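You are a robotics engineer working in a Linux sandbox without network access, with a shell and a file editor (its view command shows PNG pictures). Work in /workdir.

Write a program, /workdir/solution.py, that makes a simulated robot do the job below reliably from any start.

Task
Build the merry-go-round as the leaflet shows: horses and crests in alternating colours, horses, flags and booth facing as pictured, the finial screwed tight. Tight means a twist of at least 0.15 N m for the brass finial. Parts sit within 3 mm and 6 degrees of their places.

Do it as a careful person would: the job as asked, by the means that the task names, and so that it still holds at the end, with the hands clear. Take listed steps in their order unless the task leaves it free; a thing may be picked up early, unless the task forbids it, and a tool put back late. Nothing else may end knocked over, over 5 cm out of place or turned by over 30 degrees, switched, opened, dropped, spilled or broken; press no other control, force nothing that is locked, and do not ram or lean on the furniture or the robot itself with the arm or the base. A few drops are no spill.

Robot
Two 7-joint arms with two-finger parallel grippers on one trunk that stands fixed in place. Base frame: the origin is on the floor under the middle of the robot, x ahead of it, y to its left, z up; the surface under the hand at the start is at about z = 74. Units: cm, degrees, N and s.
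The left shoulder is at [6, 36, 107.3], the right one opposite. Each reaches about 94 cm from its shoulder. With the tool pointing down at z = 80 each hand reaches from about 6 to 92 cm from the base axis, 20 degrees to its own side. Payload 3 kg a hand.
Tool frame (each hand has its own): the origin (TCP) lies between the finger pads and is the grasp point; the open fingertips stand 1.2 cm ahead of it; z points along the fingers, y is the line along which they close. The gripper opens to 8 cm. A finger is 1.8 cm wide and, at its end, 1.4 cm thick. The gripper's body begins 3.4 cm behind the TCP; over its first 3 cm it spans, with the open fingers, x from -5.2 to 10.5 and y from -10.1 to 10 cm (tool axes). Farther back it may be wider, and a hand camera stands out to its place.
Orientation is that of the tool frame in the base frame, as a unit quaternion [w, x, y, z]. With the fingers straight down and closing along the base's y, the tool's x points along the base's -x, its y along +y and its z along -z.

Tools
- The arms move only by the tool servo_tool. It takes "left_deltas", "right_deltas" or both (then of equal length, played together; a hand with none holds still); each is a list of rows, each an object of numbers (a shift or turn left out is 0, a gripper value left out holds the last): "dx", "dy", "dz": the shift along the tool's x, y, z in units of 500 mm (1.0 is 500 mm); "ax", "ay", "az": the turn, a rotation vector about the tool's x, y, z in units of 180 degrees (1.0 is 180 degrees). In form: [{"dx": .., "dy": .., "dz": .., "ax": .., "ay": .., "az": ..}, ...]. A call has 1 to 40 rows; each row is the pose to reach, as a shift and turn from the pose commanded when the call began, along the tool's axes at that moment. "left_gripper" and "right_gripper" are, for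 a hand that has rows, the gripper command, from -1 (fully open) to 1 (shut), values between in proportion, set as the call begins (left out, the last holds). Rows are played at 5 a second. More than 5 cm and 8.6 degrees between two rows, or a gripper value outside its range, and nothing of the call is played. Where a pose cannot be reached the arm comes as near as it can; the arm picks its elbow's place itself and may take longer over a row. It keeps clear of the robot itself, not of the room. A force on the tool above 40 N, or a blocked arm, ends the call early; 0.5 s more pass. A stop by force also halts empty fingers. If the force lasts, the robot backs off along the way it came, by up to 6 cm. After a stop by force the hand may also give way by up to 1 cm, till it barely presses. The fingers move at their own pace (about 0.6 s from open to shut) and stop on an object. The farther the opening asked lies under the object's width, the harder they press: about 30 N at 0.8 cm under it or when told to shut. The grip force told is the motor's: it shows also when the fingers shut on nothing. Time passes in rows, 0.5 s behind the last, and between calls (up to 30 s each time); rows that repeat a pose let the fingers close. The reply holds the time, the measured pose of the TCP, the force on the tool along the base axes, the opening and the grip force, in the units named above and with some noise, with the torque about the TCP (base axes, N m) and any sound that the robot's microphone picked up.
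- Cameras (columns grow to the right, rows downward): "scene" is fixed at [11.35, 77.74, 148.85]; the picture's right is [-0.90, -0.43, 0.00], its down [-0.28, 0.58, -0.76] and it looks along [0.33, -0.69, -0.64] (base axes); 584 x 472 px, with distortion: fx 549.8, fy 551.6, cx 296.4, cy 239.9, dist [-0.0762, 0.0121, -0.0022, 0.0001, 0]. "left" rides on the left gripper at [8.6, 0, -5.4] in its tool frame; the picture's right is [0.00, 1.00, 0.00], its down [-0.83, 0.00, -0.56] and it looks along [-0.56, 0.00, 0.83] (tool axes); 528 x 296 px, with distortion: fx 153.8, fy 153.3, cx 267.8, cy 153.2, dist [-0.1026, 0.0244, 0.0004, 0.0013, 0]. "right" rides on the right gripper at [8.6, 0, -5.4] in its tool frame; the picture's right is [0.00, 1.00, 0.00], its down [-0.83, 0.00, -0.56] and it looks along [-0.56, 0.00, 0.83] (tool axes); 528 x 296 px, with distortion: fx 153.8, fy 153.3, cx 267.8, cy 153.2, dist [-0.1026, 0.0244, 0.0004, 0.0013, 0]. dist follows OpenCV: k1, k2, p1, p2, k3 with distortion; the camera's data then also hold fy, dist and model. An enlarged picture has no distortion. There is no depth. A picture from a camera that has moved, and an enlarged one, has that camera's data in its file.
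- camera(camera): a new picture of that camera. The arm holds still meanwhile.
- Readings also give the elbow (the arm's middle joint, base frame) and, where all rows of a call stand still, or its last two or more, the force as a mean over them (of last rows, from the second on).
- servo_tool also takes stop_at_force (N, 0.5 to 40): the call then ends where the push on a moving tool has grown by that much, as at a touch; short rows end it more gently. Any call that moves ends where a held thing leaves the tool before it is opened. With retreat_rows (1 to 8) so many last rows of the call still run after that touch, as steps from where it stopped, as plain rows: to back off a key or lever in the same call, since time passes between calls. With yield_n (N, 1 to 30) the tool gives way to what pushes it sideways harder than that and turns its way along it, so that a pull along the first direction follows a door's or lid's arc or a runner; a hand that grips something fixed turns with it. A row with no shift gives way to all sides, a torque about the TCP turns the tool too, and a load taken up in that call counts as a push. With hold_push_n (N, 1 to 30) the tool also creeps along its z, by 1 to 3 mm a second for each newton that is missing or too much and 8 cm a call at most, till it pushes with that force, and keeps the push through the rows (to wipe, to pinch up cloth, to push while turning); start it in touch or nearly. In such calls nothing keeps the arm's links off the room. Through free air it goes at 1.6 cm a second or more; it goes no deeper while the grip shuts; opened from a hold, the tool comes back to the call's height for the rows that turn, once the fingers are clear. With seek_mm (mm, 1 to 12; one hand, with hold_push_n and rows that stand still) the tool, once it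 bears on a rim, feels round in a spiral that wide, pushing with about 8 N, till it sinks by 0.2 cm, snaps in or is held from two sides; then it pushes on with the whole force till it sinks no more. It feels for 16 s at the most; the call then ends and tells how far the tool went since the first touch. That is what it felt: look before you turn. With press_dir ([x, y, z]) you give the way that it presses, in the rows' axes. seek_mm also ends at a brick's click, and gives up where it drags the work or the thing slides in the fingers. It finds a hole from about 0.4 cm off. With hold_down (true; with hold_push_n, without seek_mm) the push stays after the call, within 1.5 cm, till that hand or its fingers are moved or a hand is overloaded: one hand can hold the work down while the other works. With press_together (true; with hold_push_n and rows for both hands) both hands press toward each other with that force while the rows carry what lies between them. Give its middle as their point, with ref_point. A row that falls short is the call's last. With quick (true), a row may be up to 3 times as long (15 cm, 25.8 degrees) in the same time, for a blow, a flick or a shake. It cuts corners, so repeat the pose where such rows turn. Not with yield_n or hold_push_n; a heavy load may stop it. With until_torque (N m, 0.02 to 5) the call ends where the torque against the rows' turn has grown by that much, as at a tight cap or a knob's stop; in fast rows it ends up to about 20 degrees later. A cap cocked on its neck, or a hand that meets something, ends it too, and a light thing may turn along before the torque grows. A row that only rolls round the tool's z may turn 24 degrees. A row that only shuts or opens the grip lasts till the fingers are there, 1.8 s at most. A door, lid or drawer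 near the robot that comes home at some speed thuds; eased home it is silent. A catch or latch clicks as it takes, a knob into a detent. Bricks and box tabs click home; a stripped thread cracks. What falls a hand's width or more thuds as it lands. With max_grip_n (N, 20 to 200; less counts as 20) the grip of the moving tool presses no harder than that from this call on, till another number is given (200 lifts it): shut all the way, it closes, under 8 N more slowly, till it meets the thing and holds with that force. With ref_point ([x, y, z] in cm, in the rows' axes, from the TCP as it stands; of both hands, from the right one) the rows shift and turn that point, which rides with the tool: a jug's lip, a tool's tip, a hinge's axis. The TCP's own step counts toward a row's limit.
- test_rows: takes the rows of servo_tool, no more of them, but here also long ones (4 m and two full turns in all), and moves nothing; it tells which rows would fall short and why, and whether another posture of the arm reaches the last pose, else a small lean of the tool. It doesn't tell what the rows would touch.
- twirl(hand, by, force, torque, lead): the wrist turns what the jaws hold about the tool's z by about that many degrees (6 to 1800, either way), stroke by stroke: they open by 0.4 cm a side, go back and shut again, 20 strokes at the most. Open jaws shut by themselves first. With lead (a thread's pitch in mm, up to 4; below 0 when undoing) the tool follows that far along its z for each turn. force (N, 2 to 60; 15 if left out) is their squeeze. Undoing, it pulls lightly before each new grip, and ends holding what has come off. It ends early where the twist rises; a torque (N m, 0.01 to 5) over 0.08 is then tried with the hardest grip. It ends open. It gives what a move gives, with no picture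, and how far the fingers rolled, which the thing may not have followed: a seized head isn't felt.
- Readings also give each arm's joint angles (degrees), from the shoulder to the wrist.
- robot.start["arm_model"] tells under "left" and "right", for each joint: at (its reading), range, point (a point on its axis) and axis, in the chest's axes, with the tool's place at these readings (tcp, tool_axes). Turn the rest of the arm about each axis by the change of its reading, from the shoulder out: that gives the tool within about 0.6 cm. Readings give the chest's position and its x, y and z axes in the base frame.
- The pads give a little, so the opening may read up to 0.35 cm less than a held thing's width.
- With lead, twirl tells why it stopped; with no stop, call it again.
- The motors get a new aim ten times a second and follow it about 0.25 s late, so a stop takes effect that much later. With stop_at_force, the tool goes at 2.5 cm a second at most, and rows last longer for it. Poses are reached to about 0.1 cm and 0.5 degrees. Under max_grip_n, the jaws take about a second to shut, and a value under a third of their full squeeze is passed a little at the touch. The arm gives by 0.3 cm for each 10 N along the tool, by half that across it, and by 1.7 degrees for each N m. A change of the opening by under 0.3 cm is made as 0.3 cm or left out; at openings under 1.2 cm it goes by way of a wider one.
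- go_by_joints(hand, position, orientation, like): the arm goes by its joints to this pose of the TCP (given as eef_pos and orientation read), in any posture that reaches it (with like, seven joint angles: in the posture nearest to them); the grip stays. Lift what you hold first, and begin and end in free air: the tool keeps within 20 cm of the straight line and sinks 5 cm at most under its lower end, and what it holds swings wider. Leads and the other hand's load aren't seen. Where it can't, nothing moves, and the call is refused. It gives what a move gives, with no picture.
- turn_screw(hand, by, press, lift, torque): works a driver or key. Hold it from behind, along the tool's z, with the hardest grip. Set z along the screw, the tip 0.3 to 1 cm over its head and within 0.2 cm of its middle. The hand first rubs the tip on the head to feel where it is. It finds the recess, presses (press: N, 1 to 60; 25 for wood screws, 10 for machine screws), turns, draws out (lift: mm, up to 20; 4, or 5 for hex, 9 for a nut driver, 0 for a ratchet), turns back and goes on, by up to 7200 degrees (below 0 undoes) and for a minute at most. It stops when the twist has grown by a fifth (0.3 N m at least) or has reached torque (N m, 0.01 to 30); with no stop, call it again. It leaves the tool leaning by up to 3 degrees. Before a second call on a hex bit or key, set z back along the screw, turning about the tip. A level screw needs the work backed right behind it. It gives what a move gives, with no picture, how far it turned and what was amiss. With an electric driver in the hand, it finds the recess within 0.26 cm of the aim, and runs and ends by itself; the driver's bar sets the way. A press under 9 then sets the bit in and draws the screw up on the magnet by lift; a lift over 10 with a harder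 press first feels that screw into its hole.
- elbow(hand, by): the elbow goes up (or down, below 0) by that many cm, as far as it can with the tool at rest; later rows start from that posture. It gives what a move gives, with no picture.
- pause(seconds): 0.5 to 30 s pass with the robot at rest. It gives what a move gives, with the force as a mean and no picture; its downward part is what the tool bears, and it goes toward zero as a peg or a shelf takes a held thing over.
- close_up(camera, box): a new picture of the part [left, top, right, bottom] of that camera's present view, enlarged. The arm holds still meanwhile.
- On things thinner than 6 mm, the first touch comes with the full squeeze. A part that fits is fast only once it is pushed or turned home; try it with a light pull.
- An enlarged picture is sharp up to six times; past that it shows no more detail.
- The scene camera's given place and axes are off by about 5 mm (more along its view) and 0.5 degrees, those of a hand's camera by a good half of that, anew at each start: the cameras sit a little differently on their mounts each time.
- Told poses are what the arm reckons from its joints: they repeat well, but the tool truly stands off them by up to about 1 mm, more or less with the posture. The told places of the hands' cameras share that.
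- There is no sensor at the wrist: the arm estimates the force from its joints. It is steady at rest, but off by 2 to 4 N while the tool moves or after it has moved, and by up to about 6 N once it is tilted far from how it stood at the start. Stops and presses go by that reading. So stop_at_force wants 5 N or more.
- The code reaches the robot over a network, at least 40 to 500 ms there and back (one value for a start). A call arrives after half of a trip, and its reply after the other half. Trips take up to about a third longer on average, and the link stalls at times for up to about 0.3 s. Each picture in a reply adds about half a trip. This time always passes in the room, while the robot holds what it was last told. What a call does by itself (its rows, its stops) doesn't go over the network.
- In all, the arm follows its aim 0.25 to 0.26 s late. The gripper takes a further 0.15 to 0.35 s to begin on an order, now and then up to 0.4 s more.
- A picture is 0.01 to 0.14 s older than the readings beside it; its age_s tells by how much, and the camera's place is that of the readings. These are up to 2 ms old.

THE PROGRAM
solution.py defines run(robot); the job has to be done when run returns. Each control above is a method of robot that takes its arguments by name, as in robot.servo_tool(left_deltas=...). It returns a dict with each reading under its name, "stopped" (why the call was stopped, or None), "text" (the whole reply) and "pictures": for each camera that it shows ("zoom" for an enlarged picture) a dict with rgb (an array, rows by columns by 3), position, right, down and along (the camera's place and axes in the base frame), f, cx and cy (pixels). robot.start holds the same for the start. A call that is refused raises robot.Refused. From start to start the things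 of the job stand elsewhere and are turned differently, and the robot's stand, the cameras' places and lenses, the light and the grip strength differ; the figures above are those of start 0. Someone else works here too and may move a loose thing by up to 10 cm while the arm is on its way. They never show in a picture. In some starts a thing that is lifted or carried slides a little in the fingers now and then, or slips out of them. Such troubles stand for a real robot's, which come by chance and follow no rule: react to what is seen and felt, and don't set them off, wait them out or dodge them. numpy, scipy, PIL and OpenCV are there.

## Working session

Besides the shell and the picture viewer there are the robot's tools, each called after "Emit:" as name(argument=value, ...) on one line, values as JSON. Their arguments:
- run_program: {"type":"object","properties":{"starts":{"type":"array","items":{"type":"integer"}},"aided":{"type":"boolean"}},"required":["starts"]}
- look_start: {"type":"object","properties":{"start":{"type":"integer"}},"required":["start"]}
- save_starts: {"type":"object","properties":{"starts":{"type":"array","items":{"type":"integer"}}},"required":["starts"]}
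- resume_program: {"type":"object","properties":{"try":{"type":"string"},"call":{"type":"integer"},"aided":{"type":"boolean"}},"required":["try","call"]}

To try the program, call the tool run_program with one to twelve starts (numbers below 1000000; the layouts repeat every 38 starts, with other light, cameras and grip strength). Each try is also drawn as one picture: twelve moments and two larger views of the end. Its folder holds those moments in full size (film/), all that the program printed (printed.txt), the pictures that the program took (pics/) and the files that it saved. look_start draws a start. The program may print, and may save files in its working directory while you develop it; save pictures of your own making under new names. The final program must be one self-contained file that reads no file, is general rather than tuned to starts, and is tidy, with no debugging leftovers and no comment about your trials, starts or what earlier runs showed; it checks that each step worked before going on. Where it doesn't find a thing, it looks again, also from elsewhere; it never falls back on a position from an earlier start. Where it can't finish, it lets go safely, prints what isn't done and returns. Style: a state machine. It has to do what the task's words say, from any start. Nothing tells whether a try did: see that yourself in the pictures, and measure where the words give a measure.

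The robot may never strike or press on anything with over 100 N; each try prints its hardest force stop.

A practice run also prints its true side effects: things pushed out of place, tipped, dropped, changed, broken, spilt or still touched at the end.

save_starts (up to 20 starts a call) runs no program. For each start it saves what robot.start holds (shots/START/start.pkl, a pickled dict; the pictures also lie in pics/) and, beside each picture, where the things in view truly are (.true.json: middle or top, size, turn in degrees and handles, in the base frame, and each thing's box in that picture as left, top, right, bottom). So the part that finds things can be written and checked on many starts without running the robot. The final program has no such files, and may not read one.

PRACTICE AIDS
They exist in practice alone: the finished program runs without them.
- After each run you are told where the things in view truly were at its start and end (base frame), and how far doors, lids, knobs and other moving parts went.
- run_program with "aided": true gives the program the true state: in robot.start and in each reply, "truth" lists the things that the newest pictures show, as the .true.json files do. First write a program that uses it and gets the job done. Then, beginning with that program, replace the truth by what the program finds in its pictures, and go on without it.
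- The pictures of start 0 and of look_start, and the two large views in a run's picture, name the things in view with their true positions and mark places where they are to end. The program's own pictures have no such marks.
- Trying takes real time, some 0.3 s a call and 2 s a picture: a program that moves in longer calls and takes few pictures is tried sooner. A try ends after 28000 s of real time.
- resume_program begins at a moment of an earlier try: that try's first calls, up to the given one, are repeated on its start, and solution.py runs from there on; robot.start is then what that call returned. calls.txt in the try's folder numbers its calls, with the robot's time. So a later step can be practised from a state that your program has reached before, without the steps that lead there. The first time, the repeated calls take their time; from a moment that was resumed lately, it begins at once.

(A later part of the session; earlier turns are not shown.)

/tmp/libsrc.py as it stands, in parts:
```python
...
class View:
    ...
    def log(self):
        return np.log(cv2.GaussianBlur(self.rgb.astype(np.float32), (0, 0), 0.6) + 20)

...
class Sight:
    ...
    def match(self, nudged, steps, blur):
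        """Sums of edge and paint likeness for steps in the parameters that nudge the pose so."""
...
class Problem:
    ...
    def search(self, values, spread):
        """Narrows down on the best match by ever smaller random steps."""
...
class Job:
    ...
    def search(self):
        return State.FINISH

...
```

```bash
                if self.travel(arm, viewpoint(plinth.middle, 24, yaw), 5.0):
                    views.append(arm.look_closely(plinth.skin, 1.1))
            pads = arm.look_closely(carry(arm.pose, pad_shape(arm.gap).ends))
            arm.mount, found = find_mount(world, plinth, views, pads)
            plinth.pose = standing(*found.pose[:3, 3], yaw_of(found.pose))
            arm.cast, world.table = find_cast(views, plinth), found.pose[2, 3]
            centre = shift(-1, 30 * SIDE[name]) @ np.r_[plinth.middle[:2], world.table, 1]
            seen[name] = centre[:3], self.look_round(arm, centre[:3], 16, [(38, -50, 10), (40, 0, 14), (38, 50, 10), (30, 0, -12)])
        leaflet = world.all_of(LEAFLET)[0]
        world.locate(leaflet, [view for _, views in seen.values() for view in views[1::2]],
                     (3, 5, 0.2, 0.3, 0.3, 7), [shift(2) @ leaflet.pose], tries=6)
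        for name, (centre, views) in seen.items():
            for kinds, count in KIT[name]:
                world.gather(kinds, count, views, centre, 12 if MAT in kinds else 25)
                self.last_seen.update({kind: centre for kind in kinds})
            world.find_clutter(views, centre)
        return State.PLAN

    def search(self):
        return State.FINISH

    def lose(self, thing):
        self.last_seen[thing.kind] = thing.middle
        self.world.things.remove(thing)
        return State.PLAN

    # ---- bringing a part to its seat

    def plan(self):
        planner, plinth = Planner(self.world, self.arms.values()), self.plinth.thing
        seat = next((seat for seat in self.seats if seat.thing is None), None)
        if seat is None:
            return State.INSPECT
        if seat is self.seats[0] and abs(wrap(yaw_of(plinth.pose) + 90)) > 15 and self.plinth.attempts < 3:
            self.plinth.attempts += 1
            self.move = planner.choose([plinth], planner.facing_places(plinth))
            if self.move:
                return State.APPROACH
        seat.attempts += 1
        if seat.attempts > MOST_ATTEMPTS:
            return State.FINISH
        things = [thing for thing in self.world.all_of(seat.kind) if thing.carrier is None]
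        self.move = planner.move_to(seat, things)
        return State.APPROACH if self.move else State.SEARCH

    def approach(self):
        """Hovers over the part and makes sure of what and where it is."""
        move, world = self.move, self.world
        arm, thing = move.arm, move.thing
        thing.pose = move.start
        if not self.travel(arm, drawn_back(move.pick, HOVER), move.wide):
            return State.PLAN
        views = [arm.look_closely(thing.skin, 1.3)]
        if not world.locate(thing, views, ROUGH, thing.kind.mistakable(thing.pose)).is_fair:
            return self.lose(thing)
        thing.kind = world.recognise(thing.kind, thing.pose, views, [thing])
        if thing.kind is not move.seat.kind or not near(move.start, thing.pose, 0.5, 6):
            return State.PLAN
        move.start = thing.pose
        return State.GRASP

    def grasp(self):
        move, world = self.move, self.world
        arm, thing, pick = move.arm, move.thing, move.pick
        stopped = arm.move(drawn_back(pick, 3), pick, step=0.5, stop_at_force=8)
        if not stopped and world.locate(thing, [arm.look_closely(thing.skin)], CLOSE).is_fair:
            arm.set_gap(0.0)
            if abs(arm.gap - move.grip.width + 0.12) < 0.3:
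                slip = untwist(inv(move.grip.pose) @ inv(thing.pose) @ arm.pose) * (1, 0, 1, 0, 1, 0)
                thing.carrier, thing.local = arm, inv(move.grip.pose @ twist(slip))
                return State.CARRY
            arm.set_gap(move.wide)
        arm.move(drawn_back(pick, HOVER), step=1.0)
        return State.PLAN

    def find_in_hand(self, views):
        """Measures the held part anew; tells whether it is still there."""
        arm, thing = self.move.arm, self.move.thing
        if arm.gap < self.move.grip.width - 0.35:
            return False
        local = thing.local
        for spread in (GRIPPED, SLID):
            thing.local = local
            found = self.world.locate(thing, views, spread, frame=views[-1].tool @ shift(z=0.4))
            if found.edges > 0.65:
                break
        return found.is_fair

    def over_seat(self, height):
        """The tool's pose that holds the part so high above its seat."""
        return raised(self.move.seat.pose, height) @ inv(self.move.thing.local)

    def carry(self):
        move, world = self.move, self.world
        arm, thing, seat = move.arm, move.thing, move.seat
        arm.move(raised(arm.aim, 1.2), step=0.3)
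        arm.move(raised(arm.aim, 1.8), step=0.8)
        if not self.find_in_hand([arm.look_closely(thing.skin)]):
            return self.drop()
        if seat.base and thing.kind in (PLATFORM, DECK, CANOPY):
            views, above = [], self.over_seat(seat.entry + 6)
            for side in sorted((-16, 16), key=lambda side: apart(above @ shift(y=side), arm.aim)):
                if self.travel(arm, above @ shift(-3, side)):
                    views.append(arm.look_closely(ball(seat.pose[:3, 3], 6), 1.0))
            self.find_base(views)
        self.travel(arm, self.over_seat(seat.entry + 2.5))
        self.misses = 0
        return State.ALIGN

    def drop(self):
        arm = self.move.arm
        arm.set_gap(self.move.ajar)
        return self.lose(self.move.thing)

    def find_base(self, views):
        """Measures the carousel, and then the part that bears the seat."""
        base = self.move.seat.base
        if not self.world.locate(self.plinth.thing, views, CLOSE).is_fair:
            return False
        if base is not self.plinth:
            self.world.locate(base.thing, views, SEATED, [base.pose], tries=0)
        return True

    def align(self):
        arm, thing, seat = self.move.arm, self.move.thing, self.move.seat
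        for height in (seat.entry + 0.6, seat.entry + 0.3):
            views = [arm.look_closely(np.r_[thing.skin, ball(seat.pose[:3, 3], 4)], 1.0)]
            if not self.find_in_hand(views):
                return self.drop()
            if seat.base and thing.kind not in (PLATFORM, DECK, CANOPY):
                self.find_base(views)
            arm.move(self.over_seat(height), step=0.5, angle=3, stop_at_force=8)
        return State.INSERT

    def insert(self):
        arm, thing, seat = self.move.arm, self.move.thing, self.move.seat
        arm.move(self.over_seat(-0.1), step=0.15, stop_at_force=8)
        if thing.kind is FINIAL and seat.base:
            return State.SCREW
        if thing.pose[2, 3] - seat.pose[2, 3] < 0.15:
            return State.RELEASE
        self.misses += 1
        arm.move(self.over_seat(seat.entry + 1.5), step=0.5)
        return State.ALIGN if self.misses < 3 else State.FINISH

    def screw(self):
        return State.FINISH

    def release(self):
        arm, thing, seat = self.move.arm, self.move.thing, self.move.seat
        thing.pass_to(None)
        arm.set_gap(self.move.ajar)
        arm.move(drawn_back(arm.aim, 2), drawn_back(arm.aim, HOVER), step=1.0)
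        return State.CHECK

    def check(self):
        arm, thing, seat = self.move.arm, self.move.thing, self.move.seat
        views = [arm.look_closely(np.r_[thing.skin, ball(seat.pose[:3, 3], 4)], 1.1)]
        thing.pose = seat.pose if seat.base else standing(*seat.pose[:3, 3], yaw_of(seat.pose))
        if seat.base:
            self.world.locate(self.plinth.thing, views, CLOSE)
            thing.pose = seat.pose
        if not self.world.locate(thing, views, CLOSE if seat.base else ROUGH).is_fair:
            return self.lose(thing)
        if seat.base and near(thing.pose, seat.pose, 0.25, 5):
            thing.pass_to(seat.base.thing)
            seat.thing = thing
        return State.PLAN

    # ---- the end

    def inspect(self):
        return State.FINISH

    def finish(self):
        for seat in self.seats:
            if seat.thing is None:
                print("not done:", seat.kind.name)
        return State.DONE


def rest_pose(arm):
    return pointing_down(48, 50 * SIDE[arm.name], 102)


def scene_view(picture):
    camera = shift(*picture["position"])
    camera[:3, :3] = Rotation.from_matrix(np.c_[picture["right"], picture["down"], picture["along"]]).as_matrix()
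    return View(picture, camera, np.eye(4), None)


def run(robot):
    Job(robot).run()
E
python - <<'E'
p='/workdir/src/50_plan.py'; s=open(p).read()
s=s.replace('''    def move_to(self, seat, things):''','''    def facing_places(self, plinth):
        """Where the plinth may stand, near where it is, with its front to the robot."""
        room, seats = self.room_without(plinth), []
        for offset in grid((-2, 0, 2), (-2, 0, 2), (0,)):
            pose = standing(*(plinth.middle + offset), -90) @ shift(*-PLINTH.shape.middle)
            skin = carry(pose, PLINTH.shape.skin)
            spare = room.tree.query(skin)[0].min()
            if spare > 0.7 and np.all(self.world.level(skin) == self.world.table):
                seats.append((Seat(PLINTH, pose), 0.2 * norm(offset) + 0.3 * max(3 - spare, 0)))
        return seats

    def move_to(self, seat, things):''')
open(p,'w').write(s)
E
cat > dev/tail.py <<'E'


# ======================= development harness
import pickle, time, os, io, traceback
np.set_printoptions(precision=2,suppress=True,linewidth=200)
LOGF=open('log.txt','w',buffering=1)
def log(*a): print(*a,file=LOGF)
KINDS={k.name:k for k in [MAT,LEAFLET,HORSE_HOLDER,CREST_HOLDER,FLAG_HOLDER,PLINTH,PLATFORM,DECK,CANOPY,COLUMN,*HORSES,*CRESTS,FINIAL,BOOTH,FLAG]}
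class Proxy:
    def __init__(s,robot): s.r=robot; s.n=0; s.start=robot.start; s.Refused=robot.Refused; s.truth=robot.start.get('truth')
    def __getattr__(s,name):
        f=getattr(s.r,name)
        def g(**k):
            s.n+=1
            try: r=f(**k)
            except s.Refused as e:
                log('  #%d %s REFUSED %s'%(s.n,name,e)); raise
            if r.get('truth'): s.truth=r['truth']
            if name not in('camera','close_up'):
                h=k.get('hand') or ('left' if 'left_deltas' in k else 'right')
                log('  #%d %s %s rows %d t %.0f pos'%(s.n,name,h[0],len(k.get(h+'_deltas',[])),r.get('clock',0)),np.array(r[h+'_eef_pos']),'F',np.array(r[h+'_force']).round(1),'gap',r[h+'_finger_gap'],'J',np.array(r[h+'_joint angles']).round().astype(int),('STOP '+str(r['stopped'])) if r['stopped'] else '',' '.join(l for l in r['text'].split('\n') if not l.startswith(('left_','right_','clock','chest')))[:300] if (name!='servo_tool' or r['stopped'] or 'sound' in r['text']) else '')
            return r
        return g
class Pk(pickle.Pickler):
    def persistent_id(s,o):
        if isinstance(o,Kind): return ('k',o.name)
        if isinstance(o,Proxy): return ('r',0)
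        if isinstance(o,State): return ('s',o.name)
        if isinstance(o,type) and globals().get(o.__name__) is o: return ('c',o.__name__)
def unpickle(path,robot):
    class U(pickle.Unpickler):
        def persistent_load(s,p): return {'k':lambda:KINDS[p[1]],'r':lambda:robot,'s':lambda:State[p[1]],'c':lambda:globals()[p[1]]}[p[0]]()
    return U(open(path,'rb')).load()
NV=[0]; JOB=[None]
_view_of=Arm.view_of
def view_of(self,picture):
    v=_view_of(self,picture); v.n=self.robot.n if self.robot.n else -1-(self.name=='right')
    pic={k:picture[k] for k in ('f','fy','cx','cy','dist') if k in picture}
    with open('views.pkl','ab') as f: pickle.dump(dict(n=v.n,hand=self.name,pic=pic,png=cv2.imencode('.png',v.rgb)[1],tool=v.tool,gap=v.gap,mount=v.mount,cast=v.cast,joints=self.joints,truth=self.robot.truth),f)
    return v
Arm.view_of=view_of
TN={'plinth':'plinth','platform':'platform','horse':'horse','column':'column','deck':'deck','crest':'crest','finial':'finial','booth':'booth','flag':'flag','canopy':'canopy'}
def versus(thing):
    T=[t for t in (JOB[0].robot.truth or []) if thing.kind.name.split()[-1] in t['name']]
    if not T: return ''
    t=min(T,key=lambda t:norm(thing.middle-t['centre']))
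    return 'TRUE err %s yaw %.1f tilt %s'%(thing.middle-t['centre'],wrap(yaw_of(thing.pose)-t['yaw'],thing.kind.period),t.get('tilt'))
_locate=World.locate
def locate(self,thing,views,spread,poses=None,**o):
    before=thing.pose; t=time.process_time(); f=_locate(self,thing,views,spread,poses,**o)
    fr=o.get('frame'); fr=shift(*thing.middle) if fr is None else fr
    log('    fit %-11s v%s s%.2f e %.2f p %.2f n %4.0f%s'%(thing.kind.name,[v.n for v in views],spread[0],f.edges,f.paint,f.support,'' if f.is_fair else ' BAD'),'d',untwist(inv(fr)@f.pose@inv(before)@fr) if f.pose is not None else None,versus(thing),'%.1fs'%(time.process_time()-t))
    with open('fits.pkl','ab') as g: pickle.dump(dict(views=[v.n for v in views],kind=thing.kind.name,before=before,pose=f.pose,world=[(x.kind.name,x.pose,x.rides_on(thing)) for x in self.things]),g)
    return f
World.locate=locate
_gather=World.gather
def gather(self,kinds,count,views,centre,reach):
    t=time.process_time(); got=_gather(self,kinds,count,views,centre,reach)
    log('  gather',kinds[0].name,'%d/%d'%(len(got),count),'%.0fs'%(time.process_time()-t))
    for g in got: log('      ',g.kind.name,g.middle,'yaw %.0f tilt %.0f'%(yaw_of(g.pose),tilt_of(g.pose)),versus(g))
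    return got
World.gather=gather
_find_route=find_route
def find_route(world,arm,goal,gap,load=None):
    r=_find_route(world,arm,goal,gap,load)
    if r is None: log('  NO ROUTE',arm.name,goal[:3,3],'yaw %.0f tilt %.0f'%(wrap(yaw_of(goal)-180),180-tilt_of(goal)))
    return r
def run(robot):
    px=Proxy(robot); cfg=eval(open('/workdir/dev/cfg.txt').read())
    if cfg.get('resume'):
        job,state,px.n=unpickle(cfg['resume'],px)
        for arm in job.arms.values(): arm.readings.update(robot.start)
    else: job,state=Job(px),State.FIND_PLINTH
    JOB[0]=job; os.makedirs('st',exist_ok=True); t0=time.time()
    try:
        if cfg.get('hook'): exec(open(cfg['hook']).read(),globals()); state=hook(job,state)
        while state is not State.DONE:
            for arm in job.arms.values():
                for k in ('pictures','truth','text'): arm.readings.pop(k,None)
                arm.lens={**arm.lens,'rgb':np.broadcast_to(np.uint8(0),arm.lens['rgb'].shape)}
            if state in (State.PLAN,State.ALIGN,State.SCREW,State.SEARCH,State.INSPECT,State.CARRY):
                with open('st/%04d_%s.pkl'%(px.n,state.name),'wb') as f: Pk(f).dump((job,state,px.n))
            if state.name==cfg.get('until') or sum(s.thing is not None for s in job.seats)>=cfg.get('seats',99): break
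            m=job.move; t=time.process_time()
            log('%s call %d real %.0f'%(state.name,px.n,time.time()-t0),*(() if state is not State.APPROACH else (m.thing.kind.name,m.arm.name,'seat' if m.seat.base else 'REST','at',m.thing.middle,'yaws %.0f %.0f leans %.0f %.0f cost %.2f'%(wrap(yaw_of(m.pick)-180),wrap(yaw_of(m.place)-180),180-tilt_of(m.pick),180-tilt_of(m.place),m.cost))))
            state=getattr(job,state.name.lower())()
    except Exception:
        log(traceback.format_exc()); print('CRASH',traceback.format_exc()[-300:])
    print('seated',sum(s.thing is not None for s in job.seats),'attempts',[s.attempts for s in job.seats],'calls',px.n,'real %.0f cpu %.0f'%(time.time()-t0,time.process_time()))
E
echo "{'seats':3}" > dev/cfg.txt; cat src/*.py dev/tail.py > solution.py; python -c "
import ast;ast.parse(open('solution.py').read())"; cd dev; python - <<'E'
from lib import *
for n in range(38):
    T=truth(n); pl=[t for t in T if 'plinth' in t['name']][0]
    print(n,pl['centre'][:2],pl['yaw'],[(t['name'],t['tilt']) for t in T if t['tilt']>3],end=' | ')
E
```

```text
0 [48.8, -7.7] 79.0 [] | 1 [63.9, -2.1] -93.0 [] | 2 [70.9, 4.0] -117.0 [] | 3 [55.0, 1.7] -90.0 [('round platform', 5)] | 4 [65.0, -9.4] -97.0 [] | 5 [52.9, 1.7] 95.0 [] | 6 [58.3, -1.0] -164.0 [] | 7 [59.2, 1.6] -77.0 [] | 8 [68.1, -11.0] -164.0 [] | 9 [59.0, 4.8] -126.0 [] | 10 [71.9, -4.8] -104.0 [('round platform', 5)] | 11 [68.0, -1.7] -86.0 [] | 12 [59.7, -4.6] 87.0 [] | 13 [60.1, 7.2] 11.0 [] | 14 [50.4, -8.3] -169.0 [('round platform', 5)] | 15 [58.1, 0.3] 103.0 [] | 16 [64.4, -3.0] -96.0 [] | 17 [56.4, 8.4] -137.0 [] | 18 [64.4, 12.5] 97.0 [] | 19 [65.6, -3.4] 3.0 [] | 20 [74.1, 6.2] 171.0 [] | 21 [62.5, -0.2] -138.0 [] | 22 [60.3, 3.8] -30.0 [] | 23 [57.0, 7.3] 61.0 [('round platform',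 6), ('upper deck', 5)] | 24 [63.4, -4.8] 119.0 [] | 25 [61.8, 7.4] 5.0 [] | 26 [53.2, 3.0] 159.0 [] | 27 [62.7, 13.7] -99.0 [] | 28 [50.8, 9.8] 0.0 [('upper deck', 5)] | 29 [60.4, 3.2] 111.0 [('upper deck', 5)] | 30 [66.1, 8.9] 83.0 [('round platform', 5)] | 31 [61.0, 0.8] -97.0 [] | 32 [52.9, -10.6] -11.0 [] | 33 [50.8, 5.1] -84.0 [] | 34 [51.3, -0.6] -2.0 [('round platform', 6)] | 35 [47.3, -6.6] -108.0 [('upper deck', 5)] | 36 [71.3, 9.5] 163.0 [] | 37 [64.0, 6.4] -107.0 [] | 
```

Emit:
run_program(starts=[1], aided=true)

```text
start 1: the program ran to its end; ended at 180 s after 94 calls; force stops 0; side effects: none; picture: runs/012_start1/film.png
truly, at the start (base frame, cm): fairground plinth middle [63.9, -2.1, 76.9], turned -93.0 degrees; round platform middle [72.3, 34.4, 75.8], turned 74.0 degrees; carousel horse middle [58.2, 37.4, 78.6], turned -90.0 degrees; carousel horse middle [53.0, 30.4, 78.6], turned -90.0 degrees; carousel horse middle [75.2, 18.5, 78.6], turned -90.0 degrees; carousel horse middle [53.0, 37.4, 78.6], turned -90.0 degrees; carousel horse middle [70.6, 18.5, 78.6], turned -90.0 degrees; carousel horse middle [66.0, 18.5, 78.6], turned -90.0 degrees; centre column middle [54.9, -28.7, 80.3], turned -87.0 degrees; upper deck middle [73.0, -36.9, 75.5], turned 151.0 degrees; painted crest middle [52.5, -20.2, 76.3], turned -87.0 degrees; painted crest middle [57.1, -20.0, 76.3], turned -87.0 degrees; painted crest middle [66.3, -19.5, 76.3], turned -87.0 degrees; painted crest middle [61.7, -19.7, 76.3], turned -87.0 degrees; painted crest middle [70.9, -19.2, 76.3], turned -87.0 degrees; painted crest middle [75.4, -19.0, 76.3], turned -87.0 degrees
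truly, at the end (base frame, cm): fairground plinth middle [63.9, -2.1, 76.9], turned -93.0 degrees; round platform middle [65.6, -2.2, 77.3], turned 87.0 degrees; carousel horse middle [58.2, 37.4, 78.6], turned -90.0 degrees; carousel horse middle [53.0, 30.4, 78.6], turned -90.0 degrees; carousel horse middle [75.2, 18.5, 78.6], turned -90.0 degrees; carousel horse middle [62.8, -6.8, 80.7], turned -33.0 degrees; carousel horse middle [60.2, -2.0, 80.7], turned -93.0 degrees; carousel horse middle [66.0, 18.5, 78.6], turned -90.0 degrees; centre column middle [54.9, -28.7, 80.3], turned -87.0 degrees; upper deck middle [73.0, -36.9, 75.5], turned 151.0 degrees; painted crest middle [52.5, -20.2, 76.3], turned -87.0 degrees; painted crest middle [57.1, -20.0, 76.3], turned -87.0 degrees; painted crest middle [66.3, -19.5, 76.3], turned -87.0 degrees; painted crest middle [61.7, -19.7, 76.3], turned -87.0 degrees; painted crest middle [70.9, -19.2, 76.3], turned -87.0 degrees; painted crest middle [75.4, -19.0, 76.3], turned -87.0 degrees
seated 3 attempts [1, 1, 1, 0, 0, 0, 0, 0, 0, 0, 0, 0, 0, 0, 0, 0, 0, 0, 0, 0] calls 94 real 238 cpu 39
```

```bash
cd /workdir; cut -c1-230 runs/012_start1/log.txt
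```

```text
FIND_PLINTH call 0 real 0
  gather plinth 1/1 1s
       plinth [63.75 -1.85 76.97] yaw -93 tilt 1 TRUE err [-0.15  0.25  0.07] yaw 0.1 tilt 0
CALIBRATE call 0 real 1
SURVEY call 0 real 1
  #1 servo_tool r rows 11 t 4 pos [ 47.98 -50.04 101.96] F [ 0.7 -0.4  0.9] gap 8.01 J [ -8 -14 -10 142  -3  52 -16]  
  #2 servo_tool l rows 14 t 7 pos [60.91 -5.88 91.3 ] F [ 0.3 -0.8 -0.5] gap 4.99 J [34 35  4 92 -3 53 94]  
  #4 servo_tool l rows 11 t 10 pos [58.91 -1.03 91.29] F [ 0.1 -3.5  0.2] gap 4.99 J [ 22  28  15 105  -9  48  31]  
  #6 servo_tool l rows 12 t 13 pos [63.25  3.03 91.3 ] F [ 0.1 -0.9  1.2] gap 4.99 J [  7  32  26 101 -18  51 -44]  
  #9 servo_tool l rows 17 t 18 pos [51.92 40.98 97.23] F [ 2.4 -1.5 -0.3] gap 8.01 J [-19  -8  12 146  16  38 -70]  
  #12 servo_tool l rows 11 t 21 pos [42.74 27.96 97.34] F [ 0.8 -0.2  1.5] gap 8.01 J [-18 -32  37 165  29  30  -7]  
  #15 servo_tool l rows 11 t 24 pos [51.88 14.86 97.32] F [0.  0.5 2.3] gap 8.01 J [-62 -21  89 135  16  44  65]  
  #18 servo_tool l rows 13 t 27 pos [58.8  27.97 94.47] F [ 0.7 -1.9  1.6] gap 8.01 J [-116  -24  121  118   24   64   -9]  
  #21 servo_tool l rows 14 t 31 pos [ 47.99  50.01 102.01] F [ 1.1 -0.2  0.4] gap 8.01 J [-131   33  116  140  -34   60    7]  
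  #22 servo_tool r rows 23 t 36 pos [61.1   1.92 91.16] F [-0.3  0.9 -0.2] gap 4.99 J [ 21  32  15  99 -10  51  96]  
  #24 servo_tool r rows 11 t 39 pos [59.02 -2.95 91.18] F [ 0.   0.5 -0.5] gap 4.99 J [  6  27  28 110 -17  47  33]  
  #26 servo_tool r rows 12 t 42 pos [63.42 -6.95 91.21] F [-0.5  0.3 -0.6] gap 4.99 J [ -7  33  38 105 -26  51 -42]  
  #29 servo_tool r rows 17 t 47 pos [ 51.88 -45.16  97.25] F [0.4 1.7 0.4] gap 8.01 J [-41  -8  28 144  20  41 -78]  
  #32 servo_tool r rows 11 t 50 pos [ 42.74 -32.06  97.32] F [-0.2  0.1 -0.7] gap 8.01 J [-32 -38  47 165  44  36 -23]  
  #35 servo_tool r rows 11 t 53 pos [ 51.87 -18.98  97.22] F [ 0.   0.7 -1.2] gap 8.01 J [-64 -39  85 137  39  50  44]  
  #38 servo_tool r rows 13 t 56 pos [ 58.76 -32.09  94.58] F [0.1 1.  0.4] gap 8.01 J [-114  -27  114  119   28   65  -16]  
    fit leaflet     v[11, 14, 17, 20, 31, 34, 37, 40] s3.00 e 0.89 p 0.64 n  829 d [ 1.7  -0.32 -0.21 -0.02 -0.04 -2.51]  0.7s
  gather mat 1/1 1s
       mat [63.76 27.   74.47] yaw -0 tilt 0 
  gather platform 1/1 1s
       platform [72.29 34.41 75.71] yaw -166 tilt 0 TRUE err [-0.01  0.01 -0.09] yaw 0.1 tilt 0
  gather canopy 1/1 1s
       canopy [52.47 19.27 76.28] yaw -20 tilt 0 
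  gather white horse 6/6 5s
       brown horse [65.96 18.46 78.5 ] yaw -89 tilt 0 TRUE err [-0.04 -0.04 -0.1 ] yaw 0.6 tilt 0
       white horse [75.21 18.42 78.45] yaw -90 tilt 0 TRUE err [ 0.01 -0.08 -0.15] yaw 0.2 tilt 0
       white horse [58.2  37.46 78.55] yaw -90 tilt 0 TRUE err [-0.    0.06 -0.05] yaw 0.1 tilt 0
       white horse [70.57 18.44 78.47] yaw -90 tilt 1 TRUE err [-0.03 -0.06 -0.13] yaw 0.4 tilt 0
       brown horse [52.98 30.48 78.58] yaw -90 tilt 0 TRUE err [-0.02  0.08 -0.02] yaw 0.2 tilt 0
       brown horse [53.   37.47 78.58] yaw -90 tilt 0 TRUE err [ 0.    0.07 -0.02] yaw -0.0 tilt 0
  gather mat 1/1 1s
       mat [ 64.3  -29.21  74.42] yaw -87 tilt 0 
  gather upper deck 1/1 2s
       upper deck [ 72.97 -36.86  75.44] yaw 31 tilt 1 TRUE err [-0.03  0.04 -0.06] yaw -0.4 tilt 0
  gather column 1/1 1s
       column [ 54.94 -28.65  80.2 ] yaw -145 tilt 0 TRUE err [ 0.04  0.05 -0.1 ] yaw 2.2 tilt 0
  gather blue crest 6/6 6s
       teal crest [ 75.55 -18.88  76.2 ] yaw 92 tilt 0 TRUE err [ 0.15  0.12 -0.1 ] yaw -1.1 tilt 0
       blue crest [ 70.95 -19.18  76.17] yaw 93 tilt 1 TRUE err [ 0.05  0.02 -0.13] yaw 0.3 tilt 0
       teal crest [ 61.67 -19.68  76.28] yaw 93 tilt 1 TRUE err [-0.03  0.02 -0.02] yaw -0.2 tilt 0
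       blue crest [ 66.28 -19.45  76.26] yaw 93 tilt 1 TRUE err [-0.02  0.05 -0.04] yaw -0.3 tilt 0
       teal crest [ 57.09 -19.89  76.25] yaw 94 tilt 1 TRUE err [-0.01  0.11 -0.05] yaw 0.7 tilt 0
       blue crest [ 52.52 -20.19  76.22] yaw 93 tilt 0 TRUE err [ 0.02  0.01 -0.08] yaw -0.2 tilt 0
  gather flag 2/2 4s
       flag [ 58.83 -40.21  78.23] yaw -86 tilt 0 
       flag [ 53.85 -40.47  78.25] yaw -85 tilt 0 
  gather booth 1/1 1s
       booth [ 53.23 -34.13  77.05] yaw 93 tilt 0 
  gather finial 1/1 2s
       finial [ 44.23 -36.96  75.2 ] yaw 153 tilt 88 
PLAN call 40 real 92
APPROACH call 40 real 92 platform left seat at [72.29 34.41 75.71] yaws -1 12 leans 0 0 cost 2.01
  #41 servo_tool r rows 12 t 85 pos [ 47.9  -50.01 102.02] F [ 0.3 -0.6  0. ] gap 8.01 J [-74 -24  54 142  24  56 -37]  
  #42 servo_tool l rows 18 t 89 pos [72.29 34.33 82.72] F [ 2.1 -3.6 -0.1] gap 5.61 J [-38  51  46  98 -46  52  27]  
    fit platform    v[43] s0.60 e 0.87 p 0.93 n  691 d [ 0.02  0.05  0.06 -0.05  0.23  0.03] TRUE err [ 0.    0.06 -0.03] yaw 0.1 tilt 0 0.1s
GRASP call 43 real 119
  #44 servo_tool l rows 16 t 93 pos [72.28 34.43 76.74] F [ 1.  -0.7 -1.6] gap 5.61 J [-34  57  41  96 -49  47  28]  
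    fit platform    v[45] s0.20 e 0.86 p 0.93 n  776 d [-0.   -0.   -0.01  0.01  0.    0.02] TRUE err [ 0.    0.06 -0.04] yaw 0.2 tilt 0 0.1s
  #46 servo_tool l rows 3 t 95 pos [72.29 34.44 76.74] F [ 1.4 -1.  -2.2] gap 3.52 J [-34  57  41  96 -49  47  28]  
CARRY call 46 real 126
  #47 servo_tool l rows 7 t 97 pos [72.29 34.46 77.98] F [ 0.  -0.8  0.1] gap 3.52 J [-35  55  42  96 -48  48  28]  
  #48 servo_tool l rows 5 t 98 pos [72.29 34.46 79.8 ] F [ 0.4 -0.2 -0.6] gap 3.52 J [-37  54  44  97 -48  50  28]  
    fit platform    v[49] s0.08 e 0.87 p 0.97 n  781 d [-0.01  0.01  0.01  0.15  0.06  0.2 ] TRUE err [ 0.01  0.08 -0.09] yaw 0.1 tilt 0 0.1s
  #50 servo_tool l rows 13 t 102 pos [65.08 14.08 87.88] F [ 0.6 -1.3 -1.3] gap 3.52 J [-24  41  50 107 -40  51  57]  
  NO ROUTE left [ 71.9  -17.16  87.8 ] yaw 12 tilt 0
    fit plinth      v[51] s0.20 e 0.85 p 0.96 n  472 d [-0.05  0.03  0.02 -0.14  0.1  -0.02] TRUE err [-0.08  0.07 -0.03] yaw 0.1 tilt 0 0.1s
  #52 servo_tool l rows 10 t 105 pos [65.45 -2.18 84.34] F [ 0.9  0.  -0.2] gap 3.52 J [ -1  55  44  86 -43  57  67]  
ALIGN call 52 real 141
    fit platform    v[53] s0.08 e 0.86 p 0.96 n  917 d [-0.   -0.    0.    0.03  0.04  0.04] TRUE err [ 0.07  0.04 -0.15] yaw -0.1 tilt 0 0.1s
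  #54 servo_tool l rows 6 t 107 pos [65.47 -2.21 82.47] F [ 1.7 -0.6  0.7] gap 3.52 J [ -1  57  44  85 -45  57  68]  
    fit platform    v[55] s0.08 e 0.87 p 0.96 n  916 d [-0.    0.    0.   -0.04 -0.05 -0.02] TRUE err [-0.01  0.01 -0.12] yaw -0.1 tilt 0 0.1s
  #56 servo_tool l rows 2 t 108 pos [65.47 -2.2  82.12] F [ 0.6 -1.   2. ] gap 3.52 J [ -1  57  44  85 -45  56  68]  
INSERT call 56 real 146
  #57 servo_tool l rows 29 t 115 pos [65.55 -2.17 78.22] F [-0.1 -2.9  0.9] gap 3.52 J [  1  61  42  84 -46  54  68]  
RELEASE call 57 real 152
  #58 servo_tool l rows 3 t 116 pos [65.54 -2.17 78.15] F [-0.6 -2.3  1.4] gap 4.51 J [  1  61  42  84 -46  53  68]  
  #59 servo_tool l rows 9 t 119 pos [65.5  -2.16 84.16] F [ 1.4 -0.8 -0.6] gap 4.51 J [ -2  55  45  86 -44  58  68]  
CHECK call 59 real 155
    fit plinth      v[60] s0.20 e 0.77 p 0.99 n  362 d [ 0.   -0.03  0.02  0.2  -0.06  0.01] TRUE err [-0.08  0.03 -0.01] yaw 0.1 tilt 0 0.1s
    fit platform    v[60] s0.20 e 0.89 p 0.90 n  821 d [ 0.03 -0.01 -0.05 -0.05  0.14 -0.29] TRUE err [ 0.05  0.03 -0.06] yaw -0.2 tilt 0 0.1s
PLAN call 60 real 156
APPROACH call 60 real 158 white horse left seat at [70.57 18.44 78.47] yaws 0 -3 leans 1 0 cost 1.58
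  #61 servo_tool l rows 12 t 124 pos [70.7  18.46 87.84] F [ 0.7 -1.4 -0.4] gap 2.62 J [-26  48  50  96 -42  58  39]  
    fit white horse v[62] s0.60 e 0.85 p 0.67 n  446 d [ 0.01  0.06  0.13 -0.3  -0.57 -0.31] TRUE err [-0.02  0.   -0.01] yaw 0.1 tilt 0 0.2s
GRASP call 62 real 164
  #63 servo_tool l rows 16 t 129 pos [70.58 18.52 81.97] F [ 1.2 -1.6 -1. ] gap 2.62 J [-24  53  46  96 -46  52  41]  
    fit white horse v[64] s0.20 e 0.90 p 0.65 n  332 d [-0.01 -0.03 -0.01 -0.05 -0.13  0.  ] TRUE err [-0.03 -0.02 -0.01] yaw 0.1 tilt 0 0.1s
  #65 servo_tool l rows 3 t 130 pos [70.58 18.52 81.98] F [ 1.2 -1.7 -0.9] gap 0.55 J [-24  53  46  96 -46  52  41]  
CARRY call 65 real 171
  #66 servo_tool l rows 7 t 132 pos [70.59 18.55 83.14] F [ 1.5 -1.4 -0.1] gap 0.55 J [-24  52  47  96 -46  53  40]  
  #67 servo_tool l rows 5 t 134 pos [70.57 18.54 84.96] F [ 3.6 -2.6 -0.5] gap 0.55 J [-25  50  48  96 -44  54  40]  
    fit white horse v[68] s0.08 e 0.90 p 0.68 n  326 d [ 0.01  0.   -0.01 -0.17 -0.03 -0.09] TRUE err [-0.05  0.07 -0.02] yaw -0.0 tilt 0 0.1s
  #69 servo_tool l rows 10 t 137 pos [60.19 -1.96 87.42] F [-0.8 -1.   0.4] gap 0.55 J [ -8  48  52  98 -44  57  57]  
ALIGN call 69 real 183
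    fit white horse v[70] s0.08 e 0.94 p 0.63 n  231 d [ 0.   -0.   -0.    0.05 -0.05 -0.06] TRUE err [-0.04 -0.02 -0.06] yaw -0.1 tilt 0 0.1s
    fit plinth      v[70] s0.20 e 0.84 p 0.95 n  844 d [-0.01 -0.02 -0.03  0.04  0.   -0.06] TRUE err [-0.09  0.01 -0.04] yaw 0.1 tilt 0 0.1s
    fit platform    v[70] s0.04 e 0.90 p 0.90 n  562 d [-0.01  0.    0.02  0.02  0.01  0.01] TRUE err [ 0.02  0.01 -0.06] yaw -0.2 tilt 0 0.0s
  #71 servo_tool l rows 6 t 139 pos [60.15 -1.89 85.49] F [ 1.3 -0.3  0.7] gap 0.55 J [ -8  50  50  98 -46  55  58]  
    fit white horse v[72] s0.08 e 0.91 p 0.66 n  240 d [ 0.01 -0.01 -0.   -0.08  0.02  0.12] TRUE err [ 0.01  0.05 -0.09] yaw -0.2 tilt 0 0.1s
    fit plinth      v[72] s0.20 e 0.85 p 0.97 n  924 d [ 0.01  0.02 -0.03 -0.02  0.04  0.01] TRUE err [-0.08  0.03 -0.07] yaw 0.1 tilt 0 0.1s
    fit platform    v[72] s0.04 e 0.90 p 0.93 n  613 d [-0.01  0.    0.01  0.01 -0.02  0.02] TRUE err [ 0.03  0.03 -0.09] yaw -0.2 tilt 0 0.0s
  #73 servo_tool l rows 2 t 140 pos [60.16 -1.86 85.2 ] F [ 1.4 -0.4  1.3] gap 0.55 J [ -7  50  50  98 -46  55  58]  
INSERT call 73 real 189
  #74 servo_tool l rows 11 t 143 pos [60.2  -1.91 84.05] F [-0.4 -0.5  4.8] gap 0.55 J [ -7  51  49  98 -46  54  58]  
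RELEASE call 74 real 193
  #75 servo_tool l rows 3 t 145 pos [60.19 -1.91 84.06] F [ 0.6 -1.2  0.3] gap 1.54 J [ -7  51  49  98 -46  54  58]  
  #76 servo_tool l rows 9 t 147 pos [60.23 -1.9  89.9 ] F [ 2.7 -0.6  0.4] gap 1.54 J [ -9  45  52  98 -41  58  56]  
CHECK call 76 real 197
    fit plinth      v[77] s0.20 e 0.84 p 0.98 n 1134 d [ 0.04  0.01  0.02  0.03  0.04 -0.04] TRUE err [-0.04  0.04 -0.05] yaw 0.0 tilt 0 0.2s
    fit white horse v[77] s0.20 e 0.93 p 0.63 n  283 d [-0.02 -0.02  0.05  0.02 -0.07  0.1 ] TRUE err [-0.03  0.05 -0.  ] yaw -0.1 tilt 0 0.0s
PLAN call 77 real 198
APPROACH call 77 real 201 brown horse left seat at [53.   37.47 78.58] yaws -0 57 leans 0 0 cost 1.76
  #78 servo_tool l rows 15 t 154 pos [53.01 37.6  87.83] F [-0.1 -0.1 -0.2] gap 2.55 J [-75  22  69 141 -36  36  24]  
    fit brown horse v[79] s0.60 e 0.92 p 0.96 n  422 d [-0.06  0.03  0.05 -0.24  0.21 -0.01] TRUE err [-0.06  0.1   0.03] yaw -0.1 tilt 0 0.2s
GRASP call 79 real 207
  #80 servo_tool l rows 16 t 158 pos [52.94 37.52 81.98] F [ 0.1 -0.9  1.6] gap 2.55 J [-61  29  53 140 -48  31  32]  
    fit brown horse v[81] s0.20 e 0.91 p 0.96 n  356 d [ 0.03 -0.02 -0.05  0.05 -0.08  0.16] TRUE err [-0.03  0.07 -0.01] yaw 0.1 tilt 0 0.1s
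  #82 servo_tool l rows 3 t 160 pos [52.93 37.51 82.  ] F [ 0. -1.  2.] gap 0.55 J [-61  29  53 140 -48  31  32]  
CARRY call 82 real 212
  #83 servo_tool l rows 7 t 162 pos [53.   37.49 83.2 ] F [-0.1 -0.4  2.6] gap 0.55 J [-63  27  56 140 -45  32  30]  
  #84 servo_tool l rows 5 t 164 pos [52.99 37.48 85.01] F [ 0.5 -1.2 -1.1] gap 0.55 J [-67  25  61 141 -42  34  28]  
    fit brown horse v[85] s0.08 e 0.91 p 0.94 n  324 d [ 0.01  0.01 -0.01 -0.59 -0.01  0.14] TRUE err [-0.07  0.06  0.  ] yaw 0.1 tilt 1 0.1s
  #86 servo_tool l rows 22 t 169 pos [62.81 -6.74 87.4 ] F [ 0.6 -0.3  0.7] gap 0.55 J [  6  50  40  86 -36  58 113]  
ALIGN call 86 real 225
    fit brown horse v[87] s0.08 e 0.91 p 0.89 n  237 d [ 0.01 -0.01  0.01  0.15  0.15 -0.01] TRUE err [-0.02 -0.04 -0.11] yaw 0.1 tilt 0 0.1s
    fit plinth      v[87] s0.20 e 0.81 p 0.62 n 1123 d [ 0.03 -0.   -0.01 -0.07 -0.02  0.05] TRUE err [-0.01  0.04 -0.05] yaw 0.1 tilt 0 0.2s
    fit platform    v[87] s0.04 e 0.84 p 0.49 n  713 d [-0.   -0.01  0.01 -0.01  0.05  0.01] TRUE err [-0.    0.03 -0.07] yaw -0.2 tilt 0 0.0s
  #88 servo_tool l rows 6 t 171 pos [62.67 -6.76 85.59] F [-0.2 -0.3 -0.9] gap 0.55 J [  7  51  39  86 -36  55 113]  
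    fit brown horse v[89] s0.08 e 0.95 p 0.94 n  252 d [-0.   -0.    0.    0.03 -0.01 -0.08] TRUE err [-0.05  0.01 -0.02] yaw 0.2 tilt 0 0.1s
    fit plinth      v[89] s0.20 e 0.81 p 0.63 n 1297 d [-0.01 -0.    0.02 -0.03 -0.01  0.03] TRUE err [-0.03  0.03 -0.04] yaw 0.1 tilt 0 0.2s
    fit platform    v[89] s0.04 e 0.84 p 0.52 n  832 d [-0.   -0.   -0.    0.01  0.01 -0.  ] TRUE err [-0.02  0.03 -0.05] yaw -0.1 tilt 0 0.0s
  #90 servo_tool l rows 2 t 173 pos [62.67 -6.77 85.3 ] F [ 0.9 -2.6 -0.4] gap 0.55 J [  7  52  39  86 -36  56 113]  
INSERT call 90 real 233
  #91 servo_tool l rows 11 t 175 pos [62.71 -6.73 84.11] F [-0.3 -1.   3. ] gap 0.55 J [  6  53  40  86 -38  55 114]  
RELEASE call 91 real 236
  #92 servo_tool l rows 3 t 177 pos [62.71 -6.73 84.02] F [-0.4 -0.3 -0.1] gap 1.54 J [  6  53  40  86 -38  55 114]  
  #93 servo_tool l rows 10 t 180 pos [62.67 -6.72 90.01] F [-0.2 -0.4 -0.6] gap 1.54 J [  5  48  42  86 -34  60 112]  
CHECK call 93 real 237
    fit plinth      v[94] s0.20 e 0.82 p 0.75 n 1232 d [ 0.02 -0.01  0.03  0.03  0.18  0.16] TRUE err [-0.01  0.02 -0.01] yaw 0.3 tilt 0 0.2s
    fit brown horse v[94] s0.20 e 0.90 p 0.87 n  307 d [ 0.   -0.04  0.03 -0.05 -0.35 -0.29] TRUE err [-0.05  0.01  0.02] yaw -0.3 tilt 0 0.0s
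```

View /workdir/runs/012_start1/film.png

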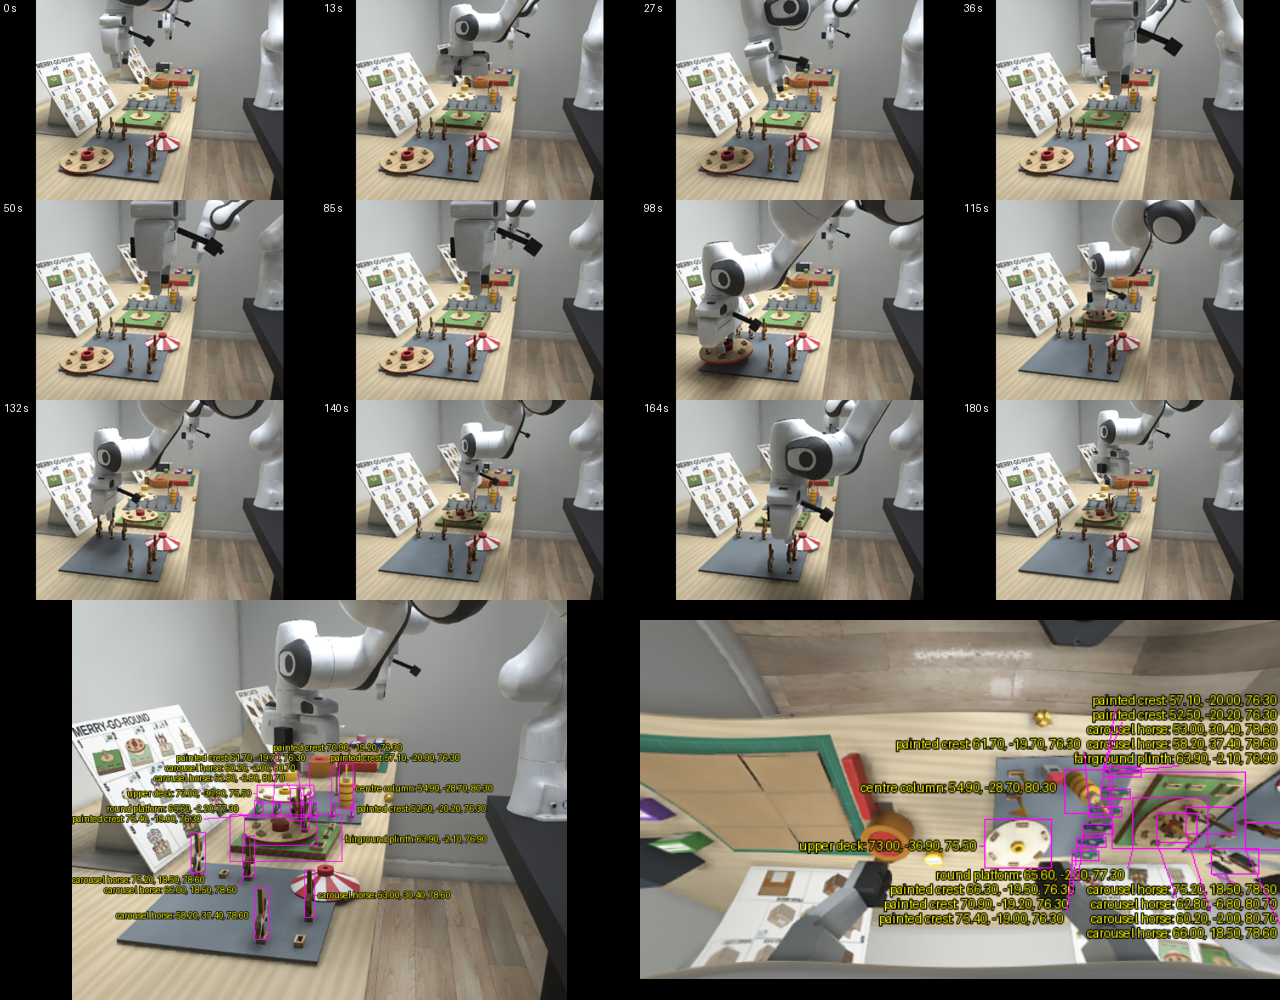

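```bash
cd /workdir; head -3 runs/012_start1/calls.txt | cut -c1-200; tail -2 runs/012_start1/calls.txt | cut -c1-200; ls runs/012_start1 runs/012_start1/st; du -sh runs/012_start1; df -h /workdir | tail -1
cat > dev/sl.py <<'E'
"""short log: python dev/sl.py RUNGLOB [v]"""
import sys,re,glob
for d in sorted(glob.glob('/workdir/runs/'+sys.argv[1]+'*')):
    print('==',d.split('/')[-1]); out=''; state=''
    for l in open(d+'/log.txt'):
        l=l.rstrip(); w=l.split()
        if not w: continue
        if re.match(r'[A-Z_]+ call',l):
            state=w[0]
            if state=='APPROACH':
                if out: print(out)
                m=re.match(r'APPROACH call (\d+) real (\d+) (.*) (left|right) (seat|REST) at \[(.*)\] yaws (\S+) (\S+) leans (\S+) (\S+)',l)
                out='#%s %s %s%s y%s>%s'%(m[1],m[3],m[4][0],' REST' if m[5]=='REST' else '',m[7],m[8])+(' l%s>%s'%(m[9],m[10]) if max(float(m[9]),float(m[10]))>3 else '')+':'
            elif state not in('PLAN','GRASP','CARRY','ALIGN','INSERT','RELEASE','CHECK','FIND_PLINTH','SURVEY','CALIBRATE'): out+=' '+state
            continue
        if w[0]=='fit':
            m=re.search(r'fit (.*?) +v\[(.*?)\] s(\S+) e (\S+) p (\S+) n +(\d+)( BAD)? d (\[.*?\]|None)',l)
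            dd=[float(x) for x in m[8].strip('[]').split()] if m[8]!='None' else [0]*6
            big=max(map(abs,dd[:3]))>0.2 or max(map(abs,dd[3:]))>2.5
            t=re.search(r'TRUE err \[(.*?)\] yaw (\S+)',l); off=t and (max(abs(float(x)) for x in t[1].split())>0.2 or abs(float(t[2]))>2)
            if m[1]!='leaflet' and (float(m[4])<0.66 or big or off): out+=' [%s %s v%s e%s p%s%s%s%s]'%(state[:3],m[1].split()[-1],m[2].split(',')[-1].strip(),m[4],m[5],m[7] or '',' d'+re.sub(' +',' ',m[8]) if big else '',' TRUE '+re.sub(' +',' ',t[1])+' y'+t[2] if off else '')
        elif w[0]=='gather':
            a,b=w[-2].split('/')
            if a!=b or state=='SEARCH': out+=' {%s %s}'%(w[-3],w[-2])
        elif w[0][0]=='#':
            if 'STOP' in l: out+=' <%s %s STOP %s>'%(state[:3],w[0],l.split('STOP')[1][:int(sys.argv[2]) if len(sys.argv)>2 else 14].strip())
            elif 'REFUSED' in l: out+=' <'+l.strip()[:200]+'>'
            elif re.search('sound|thud|heard',l): out+=' <%s sound>'%w[0]
        elif w[0]=='NO': out+=' <%s no route>'%state[:3]
        elif 'tilt' in l and l.startswith('       '):
            m=re.search(r'tilt (\d+)',l)
            if int(m[1])>3 or state=='SEARCH': out+=' (%s)'%re.sub(' +',' ',l.split('TRUE')[0].strip())
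        else: out+='\n'+l[:200]
    print(out)
E
echo "{'resume':'/workdir/runs/012_start1/st/0094_PLAN.pkl'}" > dev/cfg.txt; python dev/sl.py 012
```

```text
1 3.9 s servo_tool
2 7.3 s servo_tool
3 7.3 s close_up
93 179.5 s servo_tool
94 179.5 s close_up
runs/012_start1:
calls.txt
film
film.png
fits.pkl
log.txt
pics
printed.txt
solution.py
st
views.pkl

runs/012_start1/st:
0040_PLAN.pkl
0046_CARRY.pkl
0052_ALIGN.pkl
0060_PLAN.pkl
0065_CARRY.pkl
0069_ALIGN.pkl
0077_PLAN.pkl
0082_CARRY.pkl
0086_ALIGN.pkl
0094_PLAN.pkl
35M	runs/012_start1
/dev/vda        252G  1.9G   80G   3% /
== 012_start1
 (finial [ 44.23 -36.96 75.2 ] yaw 153 tilt 88)
#40 platform l y-1>12: <CAR no route>
#60 white horse l y0>-3:
#77 brown horse l y-0>57:
```

Emit:
resume_program(try="012_start1", call=94, aided=true)

```text
start 1: the program ran to its end; ended at 530 s after 192 calls; force stops 0; side effects: mg crest1 is still touched; mg crest2 is still touched; picture: runs/013_start1/film.png
truly, at the start (base frame, cm): fairground plinth middle [63.9, -2.1, 76.9], turned -93.0 degrees; round platform middle [72.3, 34.4, 75.8], turned 74.0 degrees; carousel horse middle [58.2, 37.4, 78.6], turned -90.0 degrees; carousel horse middle [53.0, 30.4, 78.6], turned -90.0 degrees; carousel horse middle [75.2, 18.5, 78.6], turned -90.0 degrees; carousel horse middle [53.0, 37.4, 78.6], turned -90.0 degrees; carousel horse middle [70.6, 18.5, 78.6], turned -90.0 degrees; carousel horse middle [66.0, 18.5, 78.6], turned -90.0 degrees; centre column middle [54.9, -28.7, 80.3], turned -87.0 degrees; upper deck middle [73.0, -36.9, 75.5], turned 151.0 degrees; painted crest middle [52.5, -20.2, 76.3], turned -87.0 degrees; painted crest middle [57.1, -20.0, 76.3], turned -87.0 degrees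; painted crest middle [66.3, -19.5, 76.3], turned -87.0 degrees; painted crest middle [61.7, -19.7, 76.3], turned -87.0 degrees; painted crest middle [70.9, -19.2, 76.3], turned -87.0 degrees; painted crest middle [75.4, -19.0, 76.3], turned -87.0 degrees
truly, at the end (base frame, cm): fairground plinth middle [63.9, -2.1, 76.9], turned -93.0 degrees; round platform middle [65.5, -2.1, 77.3], turned 88.0 degrees; carousel horse middle [68.4, 2.5, 80.7], turned 147.0 degrees; carousel horse middle [63.0, 2.6, 80.7], turned -152.0 degrees; carousel horse middle [68.1, -6.9, 80.7], turned 28.0 degrees; carousel horse middle [62.7, -6.7, 80.7], turned -32.0 degrees; carousel horse middle [60.2, -2.0, 80.7], turned -92.0 degrees; carousel horse middle [70.9, -2.3, 80.7], turned 87.0 degrees; centre column middle [65.4, -2.0, 84.1], turned -93.0 degrees; upper deck middle [65.3, -1.9, 85.8], turned 147.0 degrees; painted crest middle [58.5, -1.5, 86.9], turned 86.0 degrees; painted crest middle [68.2, -7.8, 87.2], turned 27.0 degrees; painted crest middle [68.4, -8.0, 89.1], turned -153.0 degrees; painted crest middle [61.5, -7.6, 87.0], turned 147.0 degrees; painted crest middle [70.9, -19.2, 76.3], turned -87.0 degrees; painted crest middle [75.5, -19.0, 76.3], turned -87.0 degrees
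not done: blue crest
not done: teal crest
not done: blue crest
not done: teal crest
not done: canopy
not done: finial
not done: booth
not done: flag
not done: flag
seated 11 attempts [1, 1, 1, 1, 1, 1, 1, 1, 1, 1, 2, 2, 0, 0, 0, 0, 0, 0, 0, 0] calls 286 real 435 cpu 31
```

```bash
cd /workdir; python dev/sl.py 013 40
```

```text
== 013_start1
#94 white horse l y0>117:
#112 brown horse l y1>177:
#131 white horse l y0>-122:
#149 brown horse l y0>-62:
#166 column r y5>-3: [CHE plinth v184 e0.62 p0.56]
#184 upper deck r y1>-3: <CAR no route> [CAR plinth v194 e0.65 p0.73] [CAR column v194 e0.78 p0.86 TRUE  0.02 0.19 -0.22 y-0.9] [CHE plinth v203 e0.60 p0.98]
#203 blue crest r y-87>87: [ALI deck v214 e0.42 p0.84]
#221 teal crest r y-86>-33:
#224 teal crest r y93>-33:
#242 blue crest r y-87>27: [CHE crest v259 e0.49 p0.00 BAD d[-0.09 0.31 -0. -0.08 -0.02 1.19]]
#259 blue crest r y93>27: <ALI #270 STOP stopped in row 6 (right hand): the forc> [ALI plinth v271 e0.51 p0.89] [ALI deck v271 e0.52 p0.88] <ALI #272 STOP stopped in row 4 (right hand): the forc> <INS #273 STOP stopped in row 6 (right hand): the forc> [ALI plinth v275 e0.65 p0.90] [ALI plinth v277 e0.44 p0.91] [ALI deck v277 e0.43 p0.85] <ALI #278 STOP stopped in row 4 (right hand): the forc> <INS #279 STOP stopped in row 6 (right hand): the forc> [ALI plinth v281 e0.61 p0.87 d[-0.04 0.23 0.06 0.74 -0.98 -0.14] TRUE -0.18 0.35 0.06 y0.2] [ALI plinth v283 e0.46 p0.88 TRUE -0.08 0.35 0.07 y-0.4] [ALI deck v283 e0.42 p0.87] <ALI #284 STOP stopped in row 4 (right hand): the forc> <INS #285 STOP stopped in row 5 (right hand): the forc> FINISH
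```

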